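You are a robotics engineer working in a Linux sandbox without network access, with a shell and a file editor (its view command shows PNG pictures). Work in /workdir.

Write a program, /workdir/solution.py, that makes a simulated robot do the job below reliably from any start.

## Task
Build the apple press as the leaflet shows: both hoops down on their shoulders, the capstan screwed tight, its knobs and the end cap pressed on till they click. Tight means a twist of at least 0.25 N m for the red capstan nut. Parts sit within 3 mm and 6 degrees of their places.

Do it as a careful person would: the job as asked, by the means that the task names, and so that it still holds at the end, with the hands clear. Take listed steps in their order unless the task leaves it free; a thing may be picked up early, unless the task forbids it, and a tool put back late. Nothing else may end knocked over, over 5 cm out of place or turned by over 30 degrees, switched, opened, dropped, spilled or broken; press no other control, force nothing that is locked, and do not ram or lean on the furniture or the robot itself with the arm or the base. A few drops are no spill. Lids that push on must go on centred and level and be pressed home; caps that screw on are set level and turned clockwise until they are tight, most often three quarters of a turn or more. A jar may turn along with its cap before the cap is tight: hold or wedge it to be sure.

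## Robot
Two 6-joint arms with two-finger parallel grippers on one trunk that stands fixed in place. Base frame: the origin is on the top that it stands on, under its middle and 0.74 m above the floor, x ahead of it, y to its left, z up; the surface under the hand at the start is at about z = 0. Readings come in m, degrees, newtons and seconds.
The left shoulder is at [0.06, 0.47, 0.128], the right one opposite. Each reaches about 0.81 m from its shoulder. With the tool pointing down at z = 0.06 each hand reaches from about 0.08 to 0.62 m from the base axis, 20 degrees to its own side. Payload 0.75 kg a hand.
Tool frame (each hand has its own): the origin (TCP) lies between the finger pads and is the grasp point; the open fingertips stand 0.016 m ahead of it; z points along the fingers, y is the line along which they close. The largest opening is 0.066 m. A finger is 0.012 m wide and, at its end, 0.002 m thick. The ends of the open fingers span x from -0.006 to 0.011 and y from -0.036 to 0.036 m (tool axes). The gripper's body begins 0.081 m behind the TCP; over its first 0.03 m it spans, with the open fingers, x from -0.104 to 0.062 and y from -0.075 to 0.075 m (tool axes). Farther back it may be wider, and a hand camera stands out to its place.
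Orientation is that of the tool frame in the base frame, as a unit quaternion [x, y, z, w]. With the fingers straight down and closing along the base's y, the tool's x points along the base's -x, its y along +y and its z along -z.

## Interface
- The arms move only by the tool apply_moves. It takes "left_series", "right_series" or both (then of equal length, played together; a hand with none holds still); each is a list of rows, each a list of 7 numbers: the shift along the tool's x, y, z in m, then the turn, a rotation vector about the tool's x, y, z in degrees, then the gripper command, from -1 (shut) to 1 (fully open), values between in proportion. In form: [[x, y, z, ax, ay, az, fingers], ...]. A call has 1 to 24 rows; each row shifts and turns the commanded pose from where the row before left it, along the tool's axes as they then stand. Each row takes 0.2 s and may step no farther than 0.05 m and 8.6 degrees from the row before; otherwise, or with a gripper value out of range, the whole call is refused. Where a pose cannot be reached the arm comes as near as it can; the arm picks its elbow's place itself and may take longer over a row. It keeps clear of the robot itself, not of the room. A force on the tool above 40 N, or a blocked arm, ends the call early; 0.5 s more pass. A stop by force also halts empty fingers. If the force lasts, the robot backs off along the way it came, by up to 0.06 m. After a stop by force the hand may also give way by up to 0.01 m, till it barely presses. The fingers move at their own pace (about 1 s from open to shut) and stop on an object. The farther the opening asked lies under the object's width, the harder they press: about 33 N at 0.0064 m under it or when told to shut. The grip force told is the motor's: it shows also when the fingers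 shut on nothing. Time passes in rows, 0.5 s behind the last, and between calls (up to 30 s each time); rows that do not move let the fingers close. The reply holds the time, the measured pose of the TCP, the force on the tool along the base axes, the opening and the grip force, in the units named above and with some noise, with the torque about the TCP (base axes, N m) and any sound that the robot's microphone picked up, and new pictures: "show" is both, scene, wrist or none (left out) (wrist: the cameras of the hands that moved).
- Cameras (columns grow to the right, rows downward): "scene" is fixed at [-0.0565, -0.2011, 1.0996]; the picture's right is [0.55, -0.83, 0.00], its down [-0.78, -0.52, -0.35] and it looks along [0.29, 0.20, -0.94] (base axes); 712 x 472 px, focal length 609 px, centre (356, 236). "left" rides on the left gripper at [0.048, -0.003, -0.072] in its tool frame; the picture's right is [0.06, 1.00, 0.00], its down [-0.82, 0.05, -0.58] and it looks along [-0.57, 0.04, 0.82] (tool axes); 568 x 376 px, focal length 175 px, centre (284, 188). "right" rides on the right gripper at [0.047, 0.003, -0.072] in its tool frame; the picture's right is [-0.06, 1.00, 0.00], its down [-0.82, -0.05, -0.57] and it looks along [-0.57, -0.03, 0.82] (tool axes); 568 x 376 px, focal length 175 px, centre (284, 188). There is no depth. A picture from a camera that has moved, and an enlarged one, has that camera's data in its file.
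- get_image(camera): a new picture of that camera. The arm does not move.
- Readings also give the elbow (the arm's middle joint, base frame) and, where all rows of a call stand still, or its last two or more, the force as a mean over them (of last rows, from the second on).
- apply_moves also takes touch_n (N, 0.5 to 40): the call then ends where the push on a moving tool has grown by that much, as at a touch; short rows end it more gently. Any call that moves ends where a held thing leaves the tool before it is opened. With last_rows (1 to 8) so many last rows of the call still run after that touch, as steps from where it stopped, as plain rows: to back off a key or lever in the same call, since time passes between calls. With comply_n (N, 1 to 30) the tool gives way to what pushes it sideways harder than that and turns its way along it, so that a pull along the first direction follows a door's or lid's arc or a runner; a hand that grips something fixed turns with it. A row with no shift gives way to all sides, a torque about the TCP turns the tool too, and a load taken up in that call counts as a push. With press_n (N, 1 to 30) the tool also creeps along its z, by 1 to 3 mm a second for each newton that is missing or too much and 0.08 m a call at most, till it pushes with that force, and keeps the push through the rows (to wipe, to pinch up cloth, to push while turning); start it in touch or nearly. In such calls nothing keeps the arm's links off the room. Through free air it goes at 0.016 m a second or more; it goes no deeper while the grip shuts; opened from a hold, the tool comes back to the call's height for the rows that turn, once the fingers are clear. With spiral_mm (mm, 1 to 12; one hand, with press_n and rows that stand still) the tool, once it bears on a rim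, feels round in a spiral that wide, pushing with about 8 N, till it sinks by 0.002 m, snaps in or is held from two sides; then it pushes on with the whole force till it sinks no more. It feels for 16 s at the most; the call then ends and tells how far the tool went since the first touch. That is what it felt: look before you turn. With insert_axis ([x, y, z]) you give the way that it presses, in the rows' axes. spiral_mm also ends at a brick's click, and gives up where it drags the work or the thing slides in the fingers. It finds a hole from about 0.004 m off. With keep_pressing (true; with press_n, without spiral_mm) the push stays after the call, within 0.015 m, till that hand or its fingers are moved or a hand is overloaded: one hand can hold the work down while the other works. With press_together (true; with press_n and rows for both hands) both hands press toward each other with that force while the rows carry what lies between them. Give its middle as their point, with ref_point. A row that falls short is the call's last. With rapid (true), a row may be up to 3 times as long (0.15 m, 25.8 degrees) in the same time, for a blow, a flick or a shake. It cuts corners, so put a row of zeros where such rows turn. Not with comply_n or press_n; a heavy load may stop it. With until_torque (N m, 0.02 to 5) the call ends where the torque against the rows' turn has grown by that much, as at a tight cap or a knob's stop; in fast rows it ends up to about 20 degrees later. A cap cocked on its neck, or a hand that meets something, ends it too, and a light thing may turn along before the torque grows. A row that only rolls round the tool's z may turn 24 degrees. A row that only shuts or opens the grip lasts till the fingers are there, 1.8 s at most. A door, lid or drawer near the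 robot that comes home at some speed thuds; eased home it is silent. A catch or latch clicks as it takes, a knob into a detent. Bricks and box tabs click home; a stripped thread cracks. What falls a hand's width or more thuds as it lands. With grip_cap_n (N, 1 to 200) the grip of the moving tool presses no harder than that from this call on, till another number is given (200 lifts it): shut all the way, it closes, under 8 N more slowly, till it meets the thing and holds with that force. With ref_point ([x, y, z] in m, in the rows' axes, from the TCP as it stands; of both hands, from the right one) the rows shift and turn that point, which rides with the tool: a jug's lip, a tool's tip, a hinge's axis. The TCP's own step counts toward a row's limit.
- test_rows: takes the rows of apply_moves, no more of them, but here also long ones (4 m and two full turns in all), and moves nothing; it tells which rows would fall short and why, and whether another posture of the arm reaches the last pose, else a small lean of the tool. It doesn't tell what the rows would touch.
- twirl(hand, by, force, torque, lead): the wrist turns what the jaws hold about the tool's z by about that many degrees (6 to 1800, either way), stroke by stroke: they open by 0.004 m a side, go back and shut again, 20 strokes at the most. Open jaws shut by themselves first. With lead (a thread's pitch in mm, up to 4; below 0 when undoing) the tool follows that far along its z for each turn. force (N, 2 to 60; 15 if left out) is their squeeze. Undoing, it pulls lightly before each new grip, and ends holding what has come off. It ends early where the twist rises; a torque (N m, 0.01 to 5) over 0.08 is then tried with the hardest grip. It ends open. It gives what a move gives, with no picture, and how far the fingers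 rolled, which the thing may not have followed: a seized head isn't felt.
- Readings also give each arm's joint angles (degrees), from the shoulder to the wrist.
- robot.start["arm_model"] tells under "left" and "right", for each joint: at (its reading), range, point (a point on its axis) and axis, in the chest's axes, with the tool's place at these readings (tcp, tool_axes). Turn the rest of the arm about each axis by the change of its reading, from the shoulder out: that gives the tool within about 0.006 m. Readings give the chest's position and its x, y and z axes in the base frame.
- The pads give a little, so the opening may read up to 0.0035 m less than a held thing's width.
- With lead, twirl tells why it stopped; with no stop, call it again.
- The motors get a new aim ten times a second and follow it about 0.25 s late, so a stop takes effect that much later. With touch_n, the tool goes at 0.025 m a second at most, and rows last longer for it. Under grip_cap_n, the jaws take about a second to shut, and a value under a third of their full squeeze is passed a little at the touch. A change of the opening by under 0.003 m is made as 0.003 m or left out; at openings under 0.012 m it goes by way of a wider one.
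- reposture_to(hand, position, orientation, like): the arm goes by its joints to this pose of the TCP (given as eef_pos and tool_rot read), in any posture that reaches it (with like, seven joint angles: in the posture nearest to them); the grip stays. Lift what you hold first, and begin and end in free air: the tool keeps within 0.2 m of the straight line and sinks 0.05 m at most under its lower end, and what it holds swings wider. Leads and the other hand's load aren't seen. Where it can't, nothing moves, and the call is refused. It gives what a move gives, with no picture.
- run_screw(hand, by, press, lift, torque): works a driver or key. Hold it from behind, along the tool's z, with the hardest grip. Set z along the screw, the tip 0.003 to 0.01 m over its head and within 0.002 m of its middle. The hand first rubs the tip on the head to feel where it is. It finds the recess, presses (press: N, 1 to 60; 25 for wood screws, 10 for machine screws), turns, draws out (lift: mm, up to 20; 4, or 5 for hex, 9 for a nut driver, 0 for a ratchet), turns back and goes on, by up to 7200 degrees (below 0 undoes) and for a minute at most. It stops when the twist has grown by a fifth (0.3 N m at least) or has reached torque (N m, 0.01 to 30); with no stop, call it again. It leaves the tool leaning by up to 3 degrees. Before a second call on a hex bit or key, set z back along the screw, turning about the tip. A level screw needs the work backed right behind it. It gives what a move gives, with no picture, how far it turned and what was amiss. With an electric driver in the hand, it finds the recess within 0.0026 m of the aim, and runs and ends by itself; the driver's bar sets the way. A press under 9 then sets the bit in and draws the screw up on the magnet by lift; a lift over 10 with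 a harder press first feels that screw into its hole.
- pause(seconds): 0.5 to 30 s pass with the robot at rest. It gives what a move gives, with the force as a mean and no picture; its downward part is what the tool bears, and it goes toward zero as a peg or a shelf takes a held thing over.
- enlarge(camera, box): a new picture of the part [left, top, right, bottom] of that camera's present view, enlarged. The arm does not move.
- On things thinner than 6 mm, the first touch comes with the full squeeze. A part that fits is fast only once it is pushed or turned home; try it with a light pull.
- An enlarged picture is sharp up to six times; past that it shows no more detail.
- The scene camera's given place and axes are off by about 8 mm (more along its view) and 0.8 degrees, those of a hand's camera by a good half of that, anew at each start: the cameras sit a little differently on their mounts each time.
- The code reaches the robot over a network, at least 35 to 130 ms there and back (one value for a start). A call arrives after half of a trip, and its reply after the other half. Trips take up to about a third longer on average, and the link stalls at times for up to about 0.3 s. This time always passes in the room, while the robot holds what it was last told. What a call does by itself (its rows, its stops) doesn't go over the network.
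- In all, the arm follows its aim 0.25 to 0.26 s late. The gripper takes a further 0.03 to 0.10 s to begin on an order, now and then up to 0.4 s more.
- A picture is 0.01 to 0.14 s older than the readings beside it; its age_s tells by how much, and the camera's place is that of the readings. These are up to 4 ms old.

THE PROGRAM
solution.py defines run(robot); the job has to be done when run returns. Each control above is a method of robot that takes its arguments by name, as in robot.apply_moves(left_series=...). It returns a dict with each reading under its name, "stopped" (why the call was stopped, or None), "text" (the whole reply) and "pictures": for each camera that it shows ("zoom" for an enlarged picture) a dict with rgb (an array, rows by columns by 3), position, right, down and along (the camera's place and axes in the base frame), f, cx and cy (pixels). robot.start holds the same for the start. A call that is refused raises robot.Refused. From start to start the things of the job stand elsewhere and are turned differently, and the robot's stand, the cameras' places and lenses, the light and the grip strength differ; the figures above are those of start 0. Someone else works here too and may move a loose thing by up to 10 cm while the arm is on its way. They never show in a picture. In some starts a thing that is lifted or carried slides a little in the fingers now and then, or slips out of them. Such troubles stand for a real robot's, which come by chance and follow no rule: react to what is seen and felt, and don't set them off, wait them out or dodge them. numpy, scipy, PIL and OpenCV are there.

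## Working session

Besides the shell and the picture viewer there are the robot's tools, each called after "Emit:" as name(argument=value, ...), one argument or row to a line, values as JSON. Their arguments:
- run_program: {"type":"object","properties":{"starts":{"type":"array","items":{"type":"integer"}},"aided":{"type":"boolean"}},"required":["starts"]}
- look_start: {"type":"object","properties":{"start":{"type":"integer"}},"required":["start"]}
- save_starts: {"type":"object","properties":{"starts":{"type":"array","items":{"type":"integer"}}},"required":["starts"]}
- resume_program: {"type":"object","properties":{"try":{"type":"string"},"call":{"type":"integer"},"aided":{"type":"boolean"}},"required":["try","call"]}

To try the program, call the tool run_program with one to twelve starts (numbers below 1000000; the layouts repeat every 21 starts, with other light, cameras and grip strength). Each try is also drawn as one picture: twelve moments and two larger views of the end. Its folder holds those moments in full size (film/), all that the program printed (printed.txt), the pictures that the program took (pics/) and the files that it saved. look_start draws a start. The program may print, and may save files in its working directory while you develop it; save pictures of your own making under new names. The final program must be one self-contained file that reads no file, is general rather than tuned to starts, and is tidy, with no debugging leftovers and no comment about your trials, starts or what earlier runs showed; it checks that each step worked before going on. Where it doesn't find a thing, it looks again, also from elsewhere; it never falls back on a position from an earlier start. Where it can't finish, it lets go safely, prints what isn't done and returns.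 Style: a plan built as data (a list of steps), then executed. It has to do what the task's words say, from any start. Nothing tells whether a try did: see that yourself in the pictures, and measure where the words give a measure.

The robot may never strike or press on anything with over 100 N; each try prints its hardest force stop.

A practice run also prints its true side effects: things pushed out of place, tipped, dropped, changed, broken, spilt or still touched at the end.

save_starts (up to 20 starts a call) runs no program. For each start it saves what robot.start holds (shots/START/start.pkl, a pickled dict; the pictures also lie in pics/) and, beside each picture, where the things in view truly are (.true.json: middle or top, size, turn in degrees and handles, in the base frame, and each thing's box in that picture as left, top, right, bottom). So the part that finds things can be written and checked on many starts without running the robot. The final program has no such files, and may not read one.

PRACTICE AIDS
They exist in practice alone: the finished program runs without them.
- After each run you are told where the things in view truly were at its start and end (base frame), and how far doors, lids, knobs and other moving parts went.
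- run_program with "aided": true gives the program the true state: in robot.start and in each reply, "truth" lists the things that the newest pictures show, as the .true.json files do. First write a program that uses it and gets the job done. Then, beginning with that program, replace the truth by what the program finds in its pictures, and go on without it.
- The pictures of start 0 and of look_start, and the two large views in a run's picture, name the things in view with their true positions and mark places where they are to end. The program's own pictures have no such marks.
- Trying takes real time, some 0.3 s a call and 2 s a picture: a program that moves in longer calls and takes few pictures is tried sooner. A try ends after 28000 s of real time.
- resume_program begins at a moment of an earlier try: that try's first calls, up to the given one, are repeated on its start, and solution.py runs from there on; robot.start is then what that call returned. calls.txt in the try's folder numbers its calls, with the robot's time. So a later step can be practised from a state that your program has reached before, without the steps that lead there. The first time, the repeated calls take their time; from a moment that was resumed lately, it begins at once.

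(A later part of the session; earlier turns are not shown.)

View /workdir/pics/m.png

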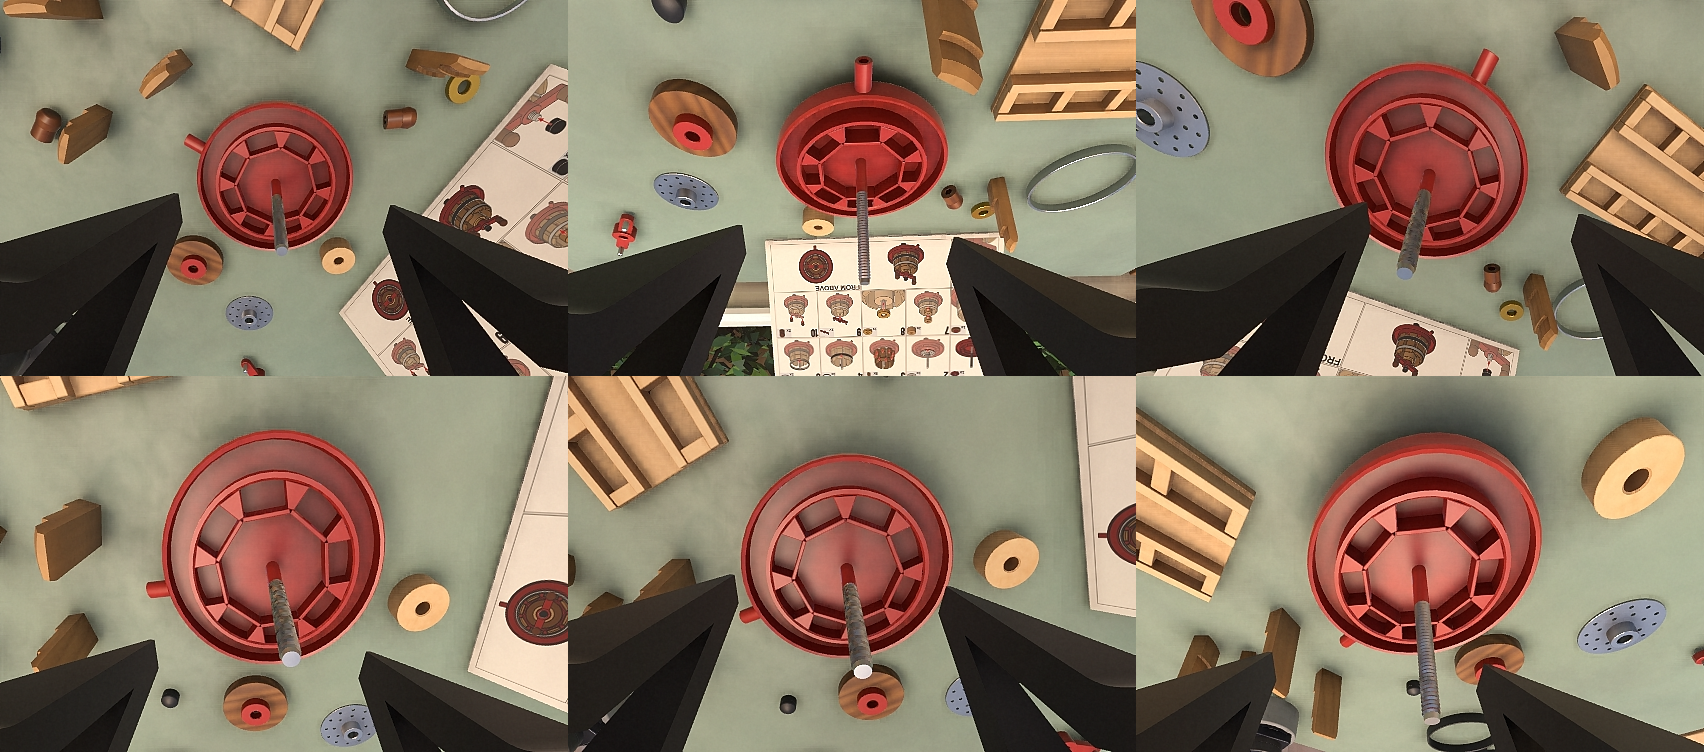

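```bash
cd /workdir; cat > src/00_head.py <<'E'
"""Builds the apple press of the leaflet with two arms.

Every part is found by fitting its model to the pictures. The hand's camera then steers each
grasp and each insertion, because the arms' own readings are some degrees off.
"""
import itertools
from dataclasses import dataclass, field

import cv2
import numpy as np
from scipy.spatial.transform import Rotation

cv2.setNumThreads(1)

MM = 0.001
DEG = np.pi / 180
X, Y, Z = np.eye(3)


# ---------------------------------------------------------------- poses (4 x 4 matrices)

def unit(v):
    return v / np.maximum(np.linalg.norm(v, axis=-1, keepdims=True), 1e-12)


def frame(rotation=None, position=(0, 0, 0)):
    pose = np.eye(4)
    if rotation is not None:
        pose[:3, :3] = rotation
    pose[:3, 3] = position
    return pose


def shift(x=0.0, y=0.0, z=0.0):
    return frame(None, (x, y, z))


def turn(vector):
    return frame(cv2.Rodrigues(np.array(vector, float))[0])


def twist(six):
    """The pose that shifts by the first three numbers and turns by the last three."""
    return frame(turn(six[3:])[:3, :3], six[:3])


def rotvec(pose):
    return Rotation.from_matrix(pose[:3, :3]).as_rotvec()


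def six_of(pose):
    return np.r_[pose[:3, 3], rotvec(pose)]


def inv(pose):
    back = pose[:3, :3].T
    return frame(back, -back @ pose[:3, 3])


def carry(pose, points):
    return np.asarray(points) @ pose[:3, :3].T + pose[:3, 3]


def yaw_of(pose):
    return np.arctan2(pose[1, 0], pose[0, 0])


def wrap(angle, period=2 * np.pi):
    return (angle + period / 2) % period - period / 2


def flat(x, y, yaw=0.0, z=0.0):
    return shift(x, y, z) @ turn(yaw * Z)


def turn_onto(a, b):
    """The smallest turn that takes direction a to direction b."""
    axis = np.cross(a, b)
    return turn(unit(axis) * np.arctan2(np.linalg.norm(axis), np.dot(a, b)))


def between(a, b, share):
    """The pose that lies this share of the way from a to b."""
    return a @ twist(share * six_of(inv(a) @ b))

E
cat > src/10_mesh.py <<'E'

# ---------------------------------------------------------------- shapes

COLOURS = {'table': (130, 150, 130), 'red': (185, 55, 55), 'oak': (190, 135, 75), 'beech': (235, 180, 115),
           'walnut': (125, 68, 38), 'ply': (155, 98, 55), 'steel': (160, 168, 188), 'black': (34, 34, 37),
           'brass': (180, 150, 50)}


class Mesh:
    """Closed triangle surfaces, each lofted through rings of points (given in mm)."""

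    def __init__(self, *solids):
        points, faces, colours, self.spans = [], [], [], []
        count = 0
        for rings, hollow, colour in solids:
            rings = np.asarray(rings, float) * MM
            k, n = rings.shape[:2]
            index = np.arange(k * n).reshape(k, n)
            a, b = (index, np.roll(index, -1, 0)) if hollow else (index[:-1], index[1:])
            a2, b2 = np.roll(a, -1, 1), np.roll(b, -1, 1)
            tris = [np.stack([a, a2, b2], -1).reshape(-1, 3), np.stack([a, b2, b], -1).reshape(-1, 3)]
            if not hollow:
                for ring in (index[0][::-1], index[-1]):
                    tris.append(np.stack([np.full(n - 2, ring[0]), ring[1:-1], ring[2:]], -1))
            tris, corners = np.vstack(tris), rings.reshape(-1, 3)
            if np.linalg.det(corners[tris]).sum() < 0:
                tris = tris[:, ::-1]
            points.append(corners)
            faces.append(tris + count)
            colours += [COLOURS[colour]] * len(tris)
            self.spans.append(slice(count, count + k * n))
            count += k * n
        self.points, self.faces, self.colours = np.vstack(points), np.vstack(faces), np.array(colours, float)
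        corners = self.points[self.faces]
        self.normals = unit(np.cross(corners[:, 1] - corners[:, 0], corners[:, 2] - corners[:, 0]))
        sides = np.stack([self.faces, np.roll(self.faces, -1, 1)], -1).reshape(-1, 2)
        order = np.argsort(sides.min(1) * count + sides.max(1), kind='stable')
        self.edges = sides[order[::2]]
        self.wings = np.stack([order[::2], order[1::2]], -1) // 3
        first, second = self.normals[self.wings[:, 0]], self.normals[self.wings[:, 1]]
        along = self.points[self.edges[:, 1]] - self.points[self.edges[:, 0]]
        self.sharp = ((first * second).sum(1) < np.cos(32 * DEG)) & ((np.cross(first, second) * along).sum(1) > 0)
        self.middle = (self.points.min(0) + self.points.max(0)) / 2
        self.radius = np.linalg.norm(self.points - self.middle, axis=1).max()


def lathe(colour, profile, hollow=False, pose=None, sides=32):
    """A solid of revolution about z from a profile of (radius, height) pairs."""
    angles = np.arange(sides) * 2 * np.pi / sides
    grow = 1 + (np.pi / sides) ** 2 / 3
    rings = np.array([np.c_[grow * r * np.cos(angles), grow * r * np.sin(angles), np.full(sides, z)] for r, z in profile])
    return (rings if pose is None else carry(pose, rings)), hollow, colour


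def tube(colour, inner, outer, low, high, sides=32):
    return lathe(colour, [(inner, low), (outer, low), (outer, high), (inner, high)], True, sides=sides)


def prism(colour, outline, low, high, pose=None):
    rings = np.array([[(x, y, z) for x, y in outline] for z in (low, high)])
    return (rings if pose is None else carry(pose, rings)), False, colour


def box(colour, xs, ys, zs, pose=None):
    return prism(colour, [(xs[0], ys[0]), (xs[1], ys[0]), (xs[1], ys[1]), (xs[0], ys[1])], *zs, pose)

E
cat > src/20_fit.py <<'E'

# ---------------------------------------------------------------- pictures and model fitting

class Picture:
    """A camera picture; pose is the camera's frame (right, down, along) in the base frame."""

    def __init__(self, data):
        self.rgb = np.asarray(data['rgb'])
        self.smooth = cv2.GaussianBlur(self.rgb.astype(np.float32), (0, 0), 0.7)
        self.f, self.centre = data['f'], np.array([data['cx'], data['cy']]) - 0.5
        self.size = np.array(self.rgb.shape[1::-1])
        u, _, vt = np.linalg.svd(np.c_[data['right'], data['down'], data['along']])
        self.told = frame(u @ vt, data['position'])
        self.pose = self.told

    def pixels(self, points):
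        """Where points of the camera's frame show."""
        return self.centre + self.f * points[..., :2] / np.maximum(points[..., 2:], 1e-3)

    def project(self, points):
        return self.pixels(carry(inv(self.pose), points))

    def inside(self, pixels, margin=0):
        return ((pixels >= margin) & (pixels <= self.size - 1 - margin)).all(-1)

    def on_plane(self, pixels, height=0.0):
        """The points at this height that show at the pixels."""
        rays = (np.asarray(pixels, float) - self.centre) / self.f @ self.pose[:3, :2].T + self.pose[:3, 2]
        return self.pose[:3, 3] + rays * (height - self.pose[2, 3]) / np.minimum(rays[..., 2:], -1e-3)

    def sample(self, image, pixels):
        where = pixels.astype(np.float32)
        return cv2.remap(image, where[..., 0], where[..., 1], cv2.INTER_LINEAR, borderMode=cv2.BORDER_REPLICATE)


def facets(picture, mesh, pose):
    """A mesh's corners in the camera's frame, which faces are turned to it, and their shaded colours."""
    points = carry(pose, mesh.points)
    normals = mesh.normals @ pose[:3, :3].T
    front = (normals * points[mesh.faces[:, 0]]).sum(1) < 0
    return points, front, mesh.colours * (0.62 + 0.38 * normals @ picture.pose[2, :3])[:, None]


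def depths_behind(rays, triangles):
    """For each ray and triangle, the depth at which they meet (infinite where they don't)."""
    weights = np.cross(np.roll(triangles, -1, 1), np.roll(triangles, -2, 1))
    weights /= np.minimum((weights[:, 0] * triangles[:, 0]).sum(1), -1e-18)[:, None, None]
    a, b, c = (rays.astype(np.float32) @ weights[:, k].T.astype(np.float32) for k in range(3))
    hit = (a >= 0) & (b >= 0) & (c >= 0)
    depths = np.full(a.shape, np.inf, np.float32)
    depths[hit] = 1 / np.maximum(a[hit] + b[hit] + c[hit], 1e-9)
    return depths


class Outline:
    """Points on the visible edges of a mesh, with the picture's edges that lie near each."""

    def __init__(self, picture, mesh, pose, blockers, reach, most=500):
        self.picture = picture
        points, front, shades = facets(picture, mesh, pose)
        seen = front[mesh.wings]
        chosen = np.flatnonzero(((seen[:, 0] != seen[:, 1]) | (mesh.sharp & seen[:, 0]))
                                & (points[mesh.edges, 2].min(1) > 0.005))
        ends = picture.pixels(points[mesh.edges[chosen]])
        lengths = np.minimum(np.linalg.norm(ends[:, 1] - ends[:, 0], axis=1), 600)
        total = np.cumsum(lengths)
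        marks = np.arange(1.0, lengths.sum(), max(2.5, lengths.sum() / (1.6 * most)))
        which = np.searchsorted(total, marks)
        edge, share = chosen[which], (1 - (total[which] - marks) / lengths[which])[:, None]
        spots = points[mesh.edges[edge, 0]] * (1 - share) + points[mesh.edges[edge, 1]] * share
        pixels = picture.pixels(spots)
        along = unit(ends[which, 1] - ends[which, 0])
        keep = picture.inside(pixels, 3)
        edge, share, spots, pixels, along = (v[keep] for v in (edge, share, spots, pixels, along))

        triangles, colours = [points[mesh.faces[front]]], [shades[front]]
        for other, other_pose in blockers:
            corners, facing, tones = facets(picture, other, other_pose)
            triangles.append(corners[other.faces[facing]])
            colours.append(tones[facing])
        triangles, colours = np.vstack(triangles), np.vstack(colours)
        corners = picture.pixels(triangles)
        near = (corners.max(1) >= pixels.min(0, initial=1e9)).all(1) & (corners.min(1) <= pixels.max(0, initial=-1e9)).all(1)
        near[0] = True
        gaps = depths_behind(spots / spots[:, 2:], triangles[near]) - spots[:, 2:].astype(np.float32)
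        keep = gaps.min(1) > -0.7 * MM
        gaps[gaps < 0.7 * MM] = np.inf
        behind = np.where(np.isfinite(gaps.min(1))[:, None], colours[near][gaps.argmin(1)], COLOURS['table'])
        wings = mesh.wings[edge]
        left, right = (np.where(front[wings[:, k]][:, None], shades[wings[:, k]], behind) for k in (0, 1))
        expected = np.where((front[wings[:, 0]] | front[wings[:, 1]])[:, None], right - left, 0)[keep]

        self.ends, self.share = mesh.edges[edge[keep]], share[keep]
        self.points = mesh.points[self.ends[:, 0]] * (1 - self.share) + mesh.points[self.ends[:, 1]] * self.share
        self.pixels, along = pixels[keep], along[keep]
        self.across = np.c_[-along[:, 1], along[:, 0]]
        self.worth = np.clip(np.linalg.norm(expected, axis=1) / 60, 0.15, 1)
        self.offsets, self.strengths = self._edges(along, expected, int(reach))

    def _edges(self, along, expected, reach, count=5):
        """The strongest steps of colour across each edge point; those that go the wrong way count little."""
        if not len(self.pixels):
            return np.zeros((0, count)), np.zeros((0, count))
        steps = np.arange(-reach - 2, reach + 3)
        line = self.pixels[:, None] + steps[:, None] * self.across[:, None]
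        profile = sum(self.picture.sample(self.picture.smooth, line + k * along[:, None]) for k in (-1.2, 0, 1.2)) / 3
        slope = profile[:, 2:] - profile[:, :-2]
        size = np.linalg.norm(slope, axis=2)
        a, b, c = size[:, :-2], size[:, 1:-1], size[:, 2:]
        agrees = (unit(slope[:, 1:-1]) * unit(expected)[:, None]).sum(2)
        contrast = b / (40 + profile[:, 2:-2].mean(2))
        strength = contrast ** 2 / (contrast ** 2 + 0.12 ** 2) * (b >= a) * (b > c)
        strength *= 1 - self.worth[:, None] * np.clip(0.55 - agrees, 0, 0.85)
        offset = steps[2:-2] + 0.5 * (a - c) / np.minimum(a - 2 * b + c, -1e-6)
        best = np.argsort(-strength, axis=1)[:, :count]
        return np.take_along_axis(np.clip(offset, -reach - 1, reach + 1), best, 1), np.take_along_axis(strength, best, 1)

    def moved(self, pose):
        """How far each point lies across its edge from where it was, with the mesh at this pose."""
        return ((self.picture.pixels(carry(pose, self.points)) - self.pixels) * self.across).sum(1)

    def match(self, moved, spread):
        """For each point, the offset of the edge that it belongs to, a weight, and how well it matches."""
        likely = self.strengths * np.exp(-0.5 * ((self.offsets - moved[:, None]) / spread) ** 2)
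        total = likely.sum(1)
        target = (likely * self.offsets).sum(1) / np.maximum(total, 1e-9)
        return target, self.worth * total / (total + 0.15), np.minimum(total, 1)


@dataclass
class Fit:
    x: np.ndarray
    covariance: np.ndarray
    scores: list
    counts: list

    @property
    def score(self):
        return np.dot(self.scores, self.counts) / max(sum(self.counts), 1)


def fit(targets, poses_of, prior, reaches=(10, 4), start=None):
    """Finds the numbers x for which the meshes' edges lie best on those in the pictures.

    targets are (picture, mesh, blockers); poses_of(x) gives each mesh's pose in its camera's frame.
    prior holds the spreads (or the covariance) of x about zero; reaches are the search widths in pixels.
    """
    prior = np.asarray(prior, float)
    firmness = np.linalg.inv(np.diag(prior ** 2) if prior.ndim == 1 else prior)
    x = np.zeros(len(prior)) if start is None else np.array(start, float)
    for reach in reaches:
        outlines = [Outline(picture, mesh, pose, blockers, reach)
                    for (picture, mesh, blockers), pose in zip(targets, poses_of(x))]

        def moved(values):
            return [outline.moved(pose) for outline, pose in zip(outlines, poses_of(values))]

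        slopes = np.stack([np.concatenate(moved(x + 1e-5 * e)) for e in np.eye(len(x))], 1) / 1e-5
        for spread in np.geomspace(reach / 2, max(0.8, reach / 8), 9):
            now = moved(x)
            matches = [outline.match(offsets, spread) for outline, offsets in zip(outlines, now)]
            target, weight, _ = (np.concatenate(v) for v in zip(*matches))
            weighted = slopes.T * weight / (2.0 + spread) ** 2
            information = weighted @ slopes + firmness
            x = x + np.linalg.solve(information, weighted @ (target - np.concatenate(now)) - firmness @ x)
    counts = [outline.worth.sum() for outline in outlines]
    scores = [outline.match(offsets, 1.2)[2] @ outline.worth / max(count, 1e-9)
              for outline, offsets, count in zip(outlines, moved(x), counts)]
    return Fit(x, np.linalg.inv(information), scores, counts)

E
cat > cal.py <<'E'
import os; os.environ['OMP_NUM_THREADS']='1'; os.environ['OPENBLAS_NUM_THREADS']='1'
for f in ('00_head','10_mesh','20_fit'): exec(open(f'/workdir/src/{f}.py').read())
import pickle,time
np.set_printoptions(precision=3,suppress=True,linewidth=200)
def draw(pic,items,scale=1,blockers=()):
    im=cv2.resize(pic.rgb,None,fx=scale,fy=scale,interpolation=cv2.INTER_CUBIC)
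    for mesh,pose in items:
        o=Outline(pic,mesh,pose,blockers,3,most=1500); _,_,m=o.match(np.zeros(len(o.pixels)),1.2)
        for p,k in zip(o.pixels,m):
            u,v=np.round((p+0.5)*scale-0.5).astype(int); im[v:v+1+(scale>1),u:u+1+(scale>1)]=(0,255,0) if k>0.3 else (0,120,255)
    return im
def grid(ims,cols,name='/workdir/pics/m.png'):
    h=max(i.shape[0] for i in ims); w=max(i.shape[1] for i in ims); rows=-(-len(ims)//cols)
    M=np.zeros((rows*h,cols*w,3),np.uint8)
    for k,i in enumerate(ims): M[k//cols*h:k//cols*h+i.shape[0],k%cols*w:k%cols*w+i.shape[1]]=i
    cv2.imwrite(name,M[...,::-1])
def tcp(r,h): return frame(Rotation.from_quat(r[h+'_tool_rot']).as_matrix(),r[h+'_eef_pos'])
def shape_fit(make,P,free,views,reaches=(8,5,3,3),sig=2.0,verbose=True):
    """views: dict(pic,pose(model in camera),prior(6),blockers). joint GN over shape+poses"""
    P=dict(P); P0=dict(P)
    for v in views: v.setdefault('x',np.zeros(6))
    for reach in reaches:
        mesh=make(P); dV=np.stack([(make({**P,k:P[k]+0.01}).points-mesh.points)/0.01 for k in free],-1)
        O=[]
        for v in views:
            T=v['pose']@twist(v['x']); o=Outline(v['pic'],mesh,T,v.get('blockers',()),reach)
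            Jx=np.stack([o.moved(v['pose']@twist(v['x']+1e-5*e)) for e in np.eye(6)],1)/1e-5
            dP=dV[o.ends[:,0]]*(1-o.share[...,None])+dV[o.ends[:,1]]*o.share[...,None]
            Js=np.stack([((v['pic'].pixels(carry(T,o.points+0.01*dP[...,k]))-o.pixels)*o.across).sum(1)/0.01 for k in range(len(free))],1)
            O.append((o,Jx,Js,np.zeros(6)))
        ds=np.zeros(len(free)); s0=np.array([P[k]-P0[k] for k in free])
        for spread in np.geomspace(reach/2,max(0.7,reach/8),12):
            H=np.eye(len(free))/sig**2; g=-(s0+ds)/sig**2; keep=[]
            for v,(o,Jx,Js,dx) in zip(views,O):
                now=Jx@dx+Js@ds; t,w,m=o.match(now,spread); w=w/(1+spread)**2; F=np.diag(1/np.array(v['prior'])**2)
                A=(Jx.T*w)@Jx+F; B=(Jx.T*w)@Js; a=(Jx.T*w)@(t-now)-F@(v['x']+dx)
                H+=(Js.T*w)@Js-B.T@np.linalg.solve(A,B); g+=(Js.T*w)@(t-now)-B.T@np.linalg.solve(A,a); keep.append((A,B,a))
                v['score']=m@o.worth/max(o.worth.sum(),1e-9)
            d=np.linalg.solve(H,g); ds+=d
            for (A,B,a),(o,Jx,Js,dx) in zip(keep,O): dx+=np.linalg.solve(A,a-B@d)
        for k,d in zip(free,ds): P[k]+=d
        for v,o in zip(views,O): v['x']=v['x']+o[3]
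        if verbose: print(reach,'score %.3f'%np.mean([v['score'] for v in views]))
    sd=np.sqrt(np.diag(np.linalg.inv(H)))
    print({k:round(float(P[k]),2) for k in P}); print('sd',dict(zip(free,sd.round(2).tolist())))
    for v in views: v['fit']=v['pose']@twist(v['x'])
    return P
def finger(P):
    # side +y finger, inner tip face at y=0
    def ring(z,x0,x1,t):
        y=(16-z)*P['slant']/100; return [(x0,y,z),(x1,y,z),(x1,y+t,z),(x0,y+t,z)]
    return [ring(P['zt'],P['x0'],P['x1'],P['t0']),ring(-30,P['xa0'],P['xa1'],P['ta'])],[ring(-30,P['xa0'],P['xa1'],P['ta']),ring(-62,-30,38,21),ring(-81,-22,32,21)]
FP=dict(slant=12,zt=16,x0=-4,x1=8,t0=2,xa0=-20,xa1=22,ta=17)
def fingers(P,opening,base=True):
    a,b=finger(P); out=[]
    for s in (1,-1):
        for r in ((a,b) if base else (a,)):
            r=(np.array(r,float)+[0,opening*500,0])*[1,s,1]; out.append((r,False,'black'))
    return Mesh(*out)
E
cat > cal_pan.py <<'E'
from cal import *
def pan(P):
    S=[lathe('red',[(P['ri'],P['floor']),(P['ri'],P['rimz']),(92,P['rimz']),(92,P['low'])],True,sides=40),
       lathe('red',[(P['ri']+1,P['low']+.5),(P['ri']+1,P['floor'])],sides=40),
       tube('red',P['wi'],P['wo'],P['floor']-1,P['wz'],40),
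       lathe('red',[(P['sr0'],P['floor']-1),(P['sr0'],P['sz0'])],sides=16),
       lathe('steel',[(P['sr'],P['sz0']),(P['sr'],172-P['ch']),(P['st'],172)],sides=16),
       lathe('red',[(P['pr'],88),(P['pr'],P['pl'])],pose=shift(0,0,P['pz'])@turn(-90*DEG*Y),sides=16)]
    for k in range(8):
        T=turn(k*45*DEG*Z)
        S.append(box('red',(P['oi'],P['oo']),(-P['ow'],P['ow']),(P['floor']-1,P['oz']),T))
        c,s=np.cos(22.5*DEG),np.sin(22.5*DEG); hw=P['hw']; r0=hw/s; d=P['wl']
        S.append(prism('red',[(r0,0),(r0+d*c,-d*s),(r0+d*c,d*s)],P['floor']-1,P['gz'],turn((k*45+22.5)*DEG*Z)))
    return Mesh(*S)
P=dict(ri=89,floor=20,rimz=34,low=14,wi=67,wo=70.7,wz=38,sr0=5.8,sz0=60,sr=6,ch=1.5,st=5,pr=6,pl=113,pz=22,oi=43,oo=46,ow=18,oz=36,hw=17.5,wl=22,gz=36)
if __name__=='__main__':
    views=[]
    for s in (4,6,8):
        for e in pickle.load(open(f'runs/007_start{s}/log.pkl','rb')):
            if e['tag']=='scene': t=[t for t in e['truth'] if 'pan' in t['name']][0]; W=flat(*t['centre'][:2],(t['yaw']+90)*DEG)@shift(0.0105)
            if e['tag']!='pan': continue
            pic=Picture(e['pic']); T=inv(pic.pose)@W
            bl=[(fingers(FP,0.066),inv(pic.pose)@tcp(e['r'],e['h']))] if e['cam']!='scene' else []
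            # coarse: centroid of red
            im=pic.smooth; red=((im[...,0]>1.5*im[...,1])&(im[...,2]>0.75*im[...,1])&(im[...,0]>60)).astype(np.float32)
            m=np.zeros(red.shape,np.uint8); cv2.fillConvexPoly(m,cv2.convexHull(pic.pixels(carry(T,lathe('red',[(92,14),(92,34)])[0].reshape(-1,3)*MM)).astype(np.int32)),1)
            r=cv2.matchTemplate(cv2.copyMakeBorder(red-0.4,60,60,60,60,0,value=0),m.astype(np.float32),cv2.TM_CCORR); _,_,_,loc=cv2.minMaxLoc(r)
            c=pic.pixels(T[:3,3]); ray=lambda p: unit(np.r_[(p-pic.centre)/pic.f,1])
            T=turn_onto(ray(c),ray(c+np.array(loc)-60))@T
            views.append(dict(pic=pic,pose=T,prior=[.01,.01,.01,.05,.05,.05],blockers=bl,e=e,W=W,s=s))
    mesh=pan(P); print(len(mesh.faces)); t=time.time()
    for v in views:
        F=fit([(v['pic'],mesh,v['blockers'])],lambda x:[v['pose']@twist(x)],v['prior'],(16,8,4)); v['x']=F.x; v['score']=F.score
    print((time.time()-t)/len(views),np.array([v['score'] for v in views]))
    P=shape_fit(pan,P,list(P),views,(8,8,6,5,4,3,3),sig=5)
    print(np.array([v['score'] for v in views]))
    mesh=pan(P)
    grid([draw(v['pic'],[(mesh,v['fit'])],2,v['blockers'])[100:650,250:900] for v in views[2:8]],3)
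    pickle.dump((P,[{k:v[k] for k in('fit','W','s','score')}|dict(cam=v['e']['cam'],r=v['e']['r'],told=v['pic'].told) for v in views]),open('pan_cal.pkl','wb'))
E
time python3 cal_pan.py
```

```text
1168
0.016978240896154333 [0.672 0.75  0.679 0.706 0.744 0.762 0.686 0.741 0.743 0.734 0.698 0.737 0.725 0.708 0.719 0.699 0.693 0.755 0.679 0.713 0.736 0.771 0.719 0.718 0.734 0.74  0.774 0.735 0.703 0.763 0.72  0.776 0.711
 0.758 0.63  0.72  0.68  0.716 0.662 0.74  0.683 0.696 0.733 0.743 0.662 0.546 0.724 0.638 0.662 0.708 0.733 0.648 0.716 0.701 0.704 0.662 0.718 0.689 0.734 0.687 0.685 0.656 0.735 0.637 0.686 0.689
 0.713 0.7   0.676 0.723 0.723 0.728 0.701 0.679 0.742 0.751 0.681 0.754 0.696 0.77  0.743 0.769 0.747 0.711 0.709 0.724 0.763 0.641 0.693 0.714 0.554 0.643 0.665 0.678 0.704 0.64  0.656 0.657 0.626
 0.653 0.652 0.698 0.673 0.647 0.642 0.642 0.684 0.692 0.684 0.673 0.655 0.645 0.662 0.74  0.664 0.716 0.702 0.714 0.666 0.694 0.664 0.696 0.734 0.714 0.674 0.736 0.729 0.692 0.663 0.723 0.673 0.694
 0.747 0.697 0.766]
8 score 0.722
8 score 0.699
6 score 0.657
5 score 0.653
4 score 0.653
3 score 0.657
3 score 0.655
{'ri': 88.1, 'floor': 18.84, 'rimz': 34.54, 'low': 18.49, 'wi': 66.56, 'wo': 70.13, 'wz': 38.94, 'sr0': 5.49, 'sz0': 65.43, 'sr': 5.85, 'ch': -5.31, 'st': 4.42, 'pr': 6.73, 'pl': 112.39, 'pz': 23.53, 'oi': 42.58, 'oo': 45.57, 'ow': 21.83, 'oz': 38.74, 'hw': 16.57, 'wl': 23.05, 'gz': 38.07}
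sd {'ri': 0.03, 'floor': 0.77, 'rimz': 0.77, 'low': 0.78, 'wi': 0.03, 'wo': 0.03, 'wz': 0.77, 'sr0': 0.07, 'sz0': 0.8, 'sr': 0.03, 'ch': 0.8, 'st': 3.51, 'pr': 0.06, 'pl': 0.11, 'pz': 0.79, 'oi': 0.03, 'oo': 0.03, 'ow': 0.07, 'oz': 0.77, 'hw': 0.03, 'wl': 0.09, 'gz': 0.77}
[0.667 0.699 0.618 0.681 0.724 0.696 0.671 0.697 0.637 0.694 0.615 0.725 0.675 0.714 0.686 0.67  0.688 0.759 0.617 0.651 0.722 0.699 0.632 0.684 0.692 0.71  0.753 0.729 0.666 0.723 0.645 0.741 0.685
 0.75  0.584 0.676 0.671 0.673 0.652 0.697 0.623 0.676 0.685 0.728 0.584 0.611 0.628 0.563 0.649 0.693 0.678 0.652 0.669 0.616 0.691 0.586 0.706 0.65  0.653 0.631 0.657 0.615 0.727 0.543 0.608 0.626
 0.635 0.624 0.754 0.762 0.632 0.644 0.626 0.644 0.733 0.724 0.612 0.683 0.721 0.764 0.684 0.676 0.716 0.599 0.672 0.627 0.745 0.579 0.704 0.631 0.611 0.598 0.632 0.607 0.617 0.571 0.57  0.552 0.555
 0.595 0.62  0.598 0.584 0.58  0.612 0.59  0.567 0.617 0.543 0.577 0.549 0.606 0.565 0.645 0.567 0.652 0.641 0.676 0.634 0.624 0.578 0.625 0.759 0.679 0.643 0.693 0.642 0.709 0.628 0.666 0.648 0.663
 0.734 0.707 0.777]
real	0m11.061s
user	0m10.357s
sys	0m0.613s
```

View /workdir/pics/m.png

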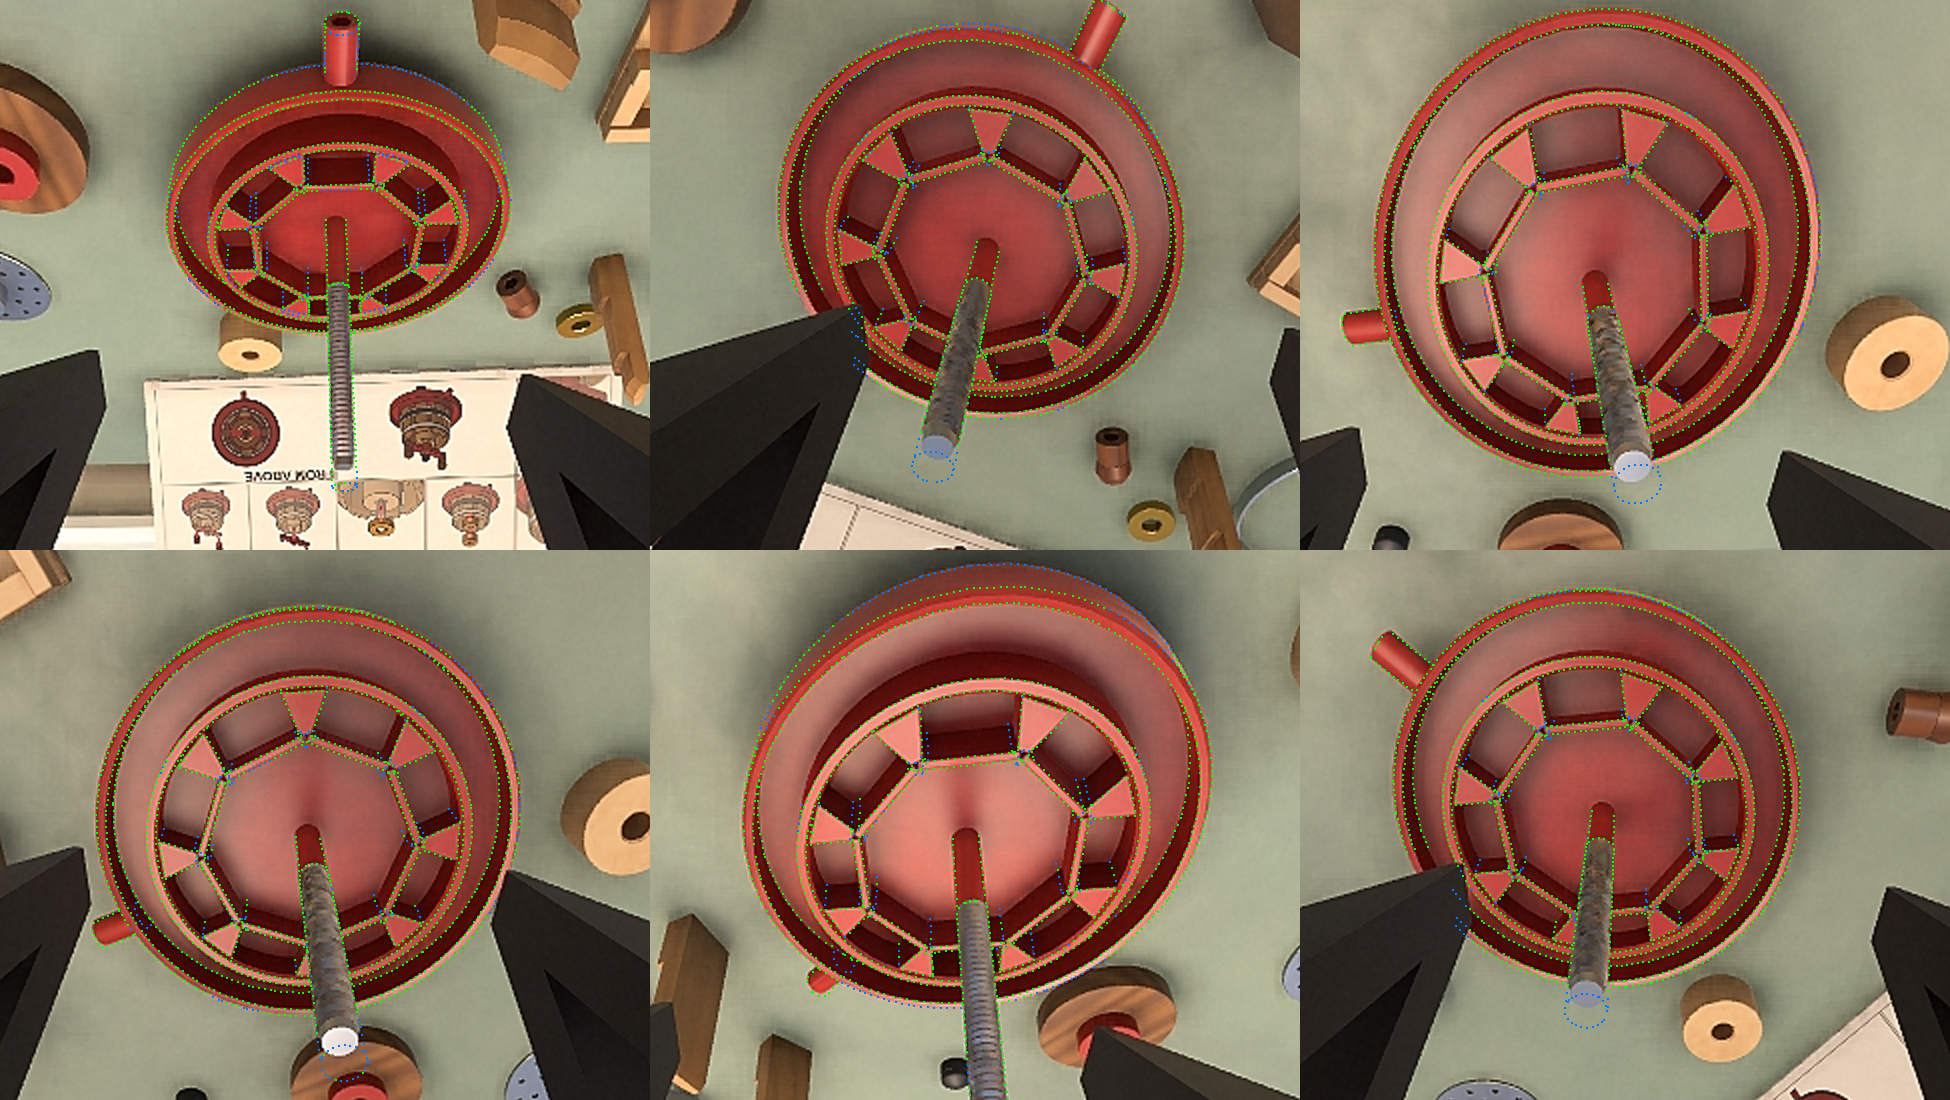

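```bash
cd /workdir; python3 - <<'E'
s=open('src/10_mesh.py').read()
s=s.replace("""        along = self.points[self.edges[:, 1]] - self.points[self.edges[:, 0]]
        self.sharp = ((first * second).sum(1) < np.cos(32 * DEG)) & ((np.cross(first, second) * along).sum(1) > 0)
""","""        self.sharp = (first * second).sum(1) < np.cos(32 * DEG)
""")
open('src/10_mesh.py','w').write(s)
s=open('cal_pan.py').read()
a=s.index("    S=["); b=s.index("    for k in range(8)")
s=s[:a]+"""    S=[lathe('red',[(P['lr'],P['low']),(92,P['mid']),(92,P['rimz']),(P['ri'],P['rimz']),(P['ri'],P['floor']),(P['wo'],P['floor']),(P['wo'],P['wz']),(P['wi'],P['wz']),(P['wi'],P['floor']),(P['sr0'],P['floor']),(P['sr0'],P['sz0'])],sides=40),
       lathe('steel',[(P['sr'],P['sz0']),(P['sr'],170.5),(P['st'],172)],sides=16),
       lathe('red',[(P['pr'],88),(P['pr'],P['pl'])],pose=shift(0,0,P['pz'])@turn(-90*DEG*Y),sides=16)]
"""+s[b:]
s=s.replace("(-P['ow'],P['ow']),(P['floor']-1,P['oz'])","(-17.3,17.3),(P['floor']+.01,P['oz'])").replace("P['floor']-1,P['gz']","P['floor']+.01,P['gz']")
a=s.index("P=dict("); b=s.index("if __name__")
s=s[:a]+"P=dict(ri=88.1,floor=24,rimz=37,low=18,lr=88,mid=22,wi=66.5,wo=70.1,wz=41,sr0=5.5,sz0=67,sr=5.9,st=4.7,pr=6.7,pl=112.4,pz=25.5,oi=42.6,oo=45.6,oz=41,hw=16.6,wl=22,gz=40)\n"+s[b:]
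s=s.replace("print((time.time()-t)/len(views),np.array([v['score'] for v in views]))","").replace("print(np.array([v['score'] for v in views]))","print(np.percentile([v['score'] for v in views],[0,5,50,100]))")
s=s.replace("[100:650,250:900] for v in views[2:8]],3)","[0:650,300:850] for v in (views[2],views[6],views[7])],3)")
open('cal_pan.py','w').write(s)
E
python3 cal_pan.py
```

```text
1188
8 score 0.704
8 score 0.710
6 score 0.657
5 score 0.648
4 score 0.649
3 score 0.651
3 score 0.650
{'ri': 87.9, 'floor': 23.71, 'rimz': 38.2, 'low': 18.0, 'lr': 88.0, 'mid': 21.58, 'wi': 66.4, 'wo': 70.04, 'wz': 42.27, 'sr0': 5.53, 'sz0': 68.7, 'sr': 5.84, 'st': 4.79, 'pr': 6.74, 'pl': 112.38, 'pz': 26.92, 'oi': 42.8, 'oo': 45.49, 'oz': 41.95, 'hw': 16.72, 'wl': 22.71, 'gz': 41.29}
sd {'ri': 0.02, 'floor': 0.15, 'rimz': 0.14, 'low': 5.0, 'lr': 5.0, 'mid': 0.21, 'wi': 0.03, 'wo': 0.02, 'wz': 0.14, 'sr0': 0.06, 'sz0': 0.23, 'sr': 0.03, 'st': 0.05, 'pr': 0.06, 'pl': 0.1, 'pz': 0.23, 'oi': 0.03, 'oo': 0.03, 'oz': 0.14, 'hw': 0.02, 'wl': 0.08, 'gz': 0.14}
[0.54  0.572 0.653 0.761]
```

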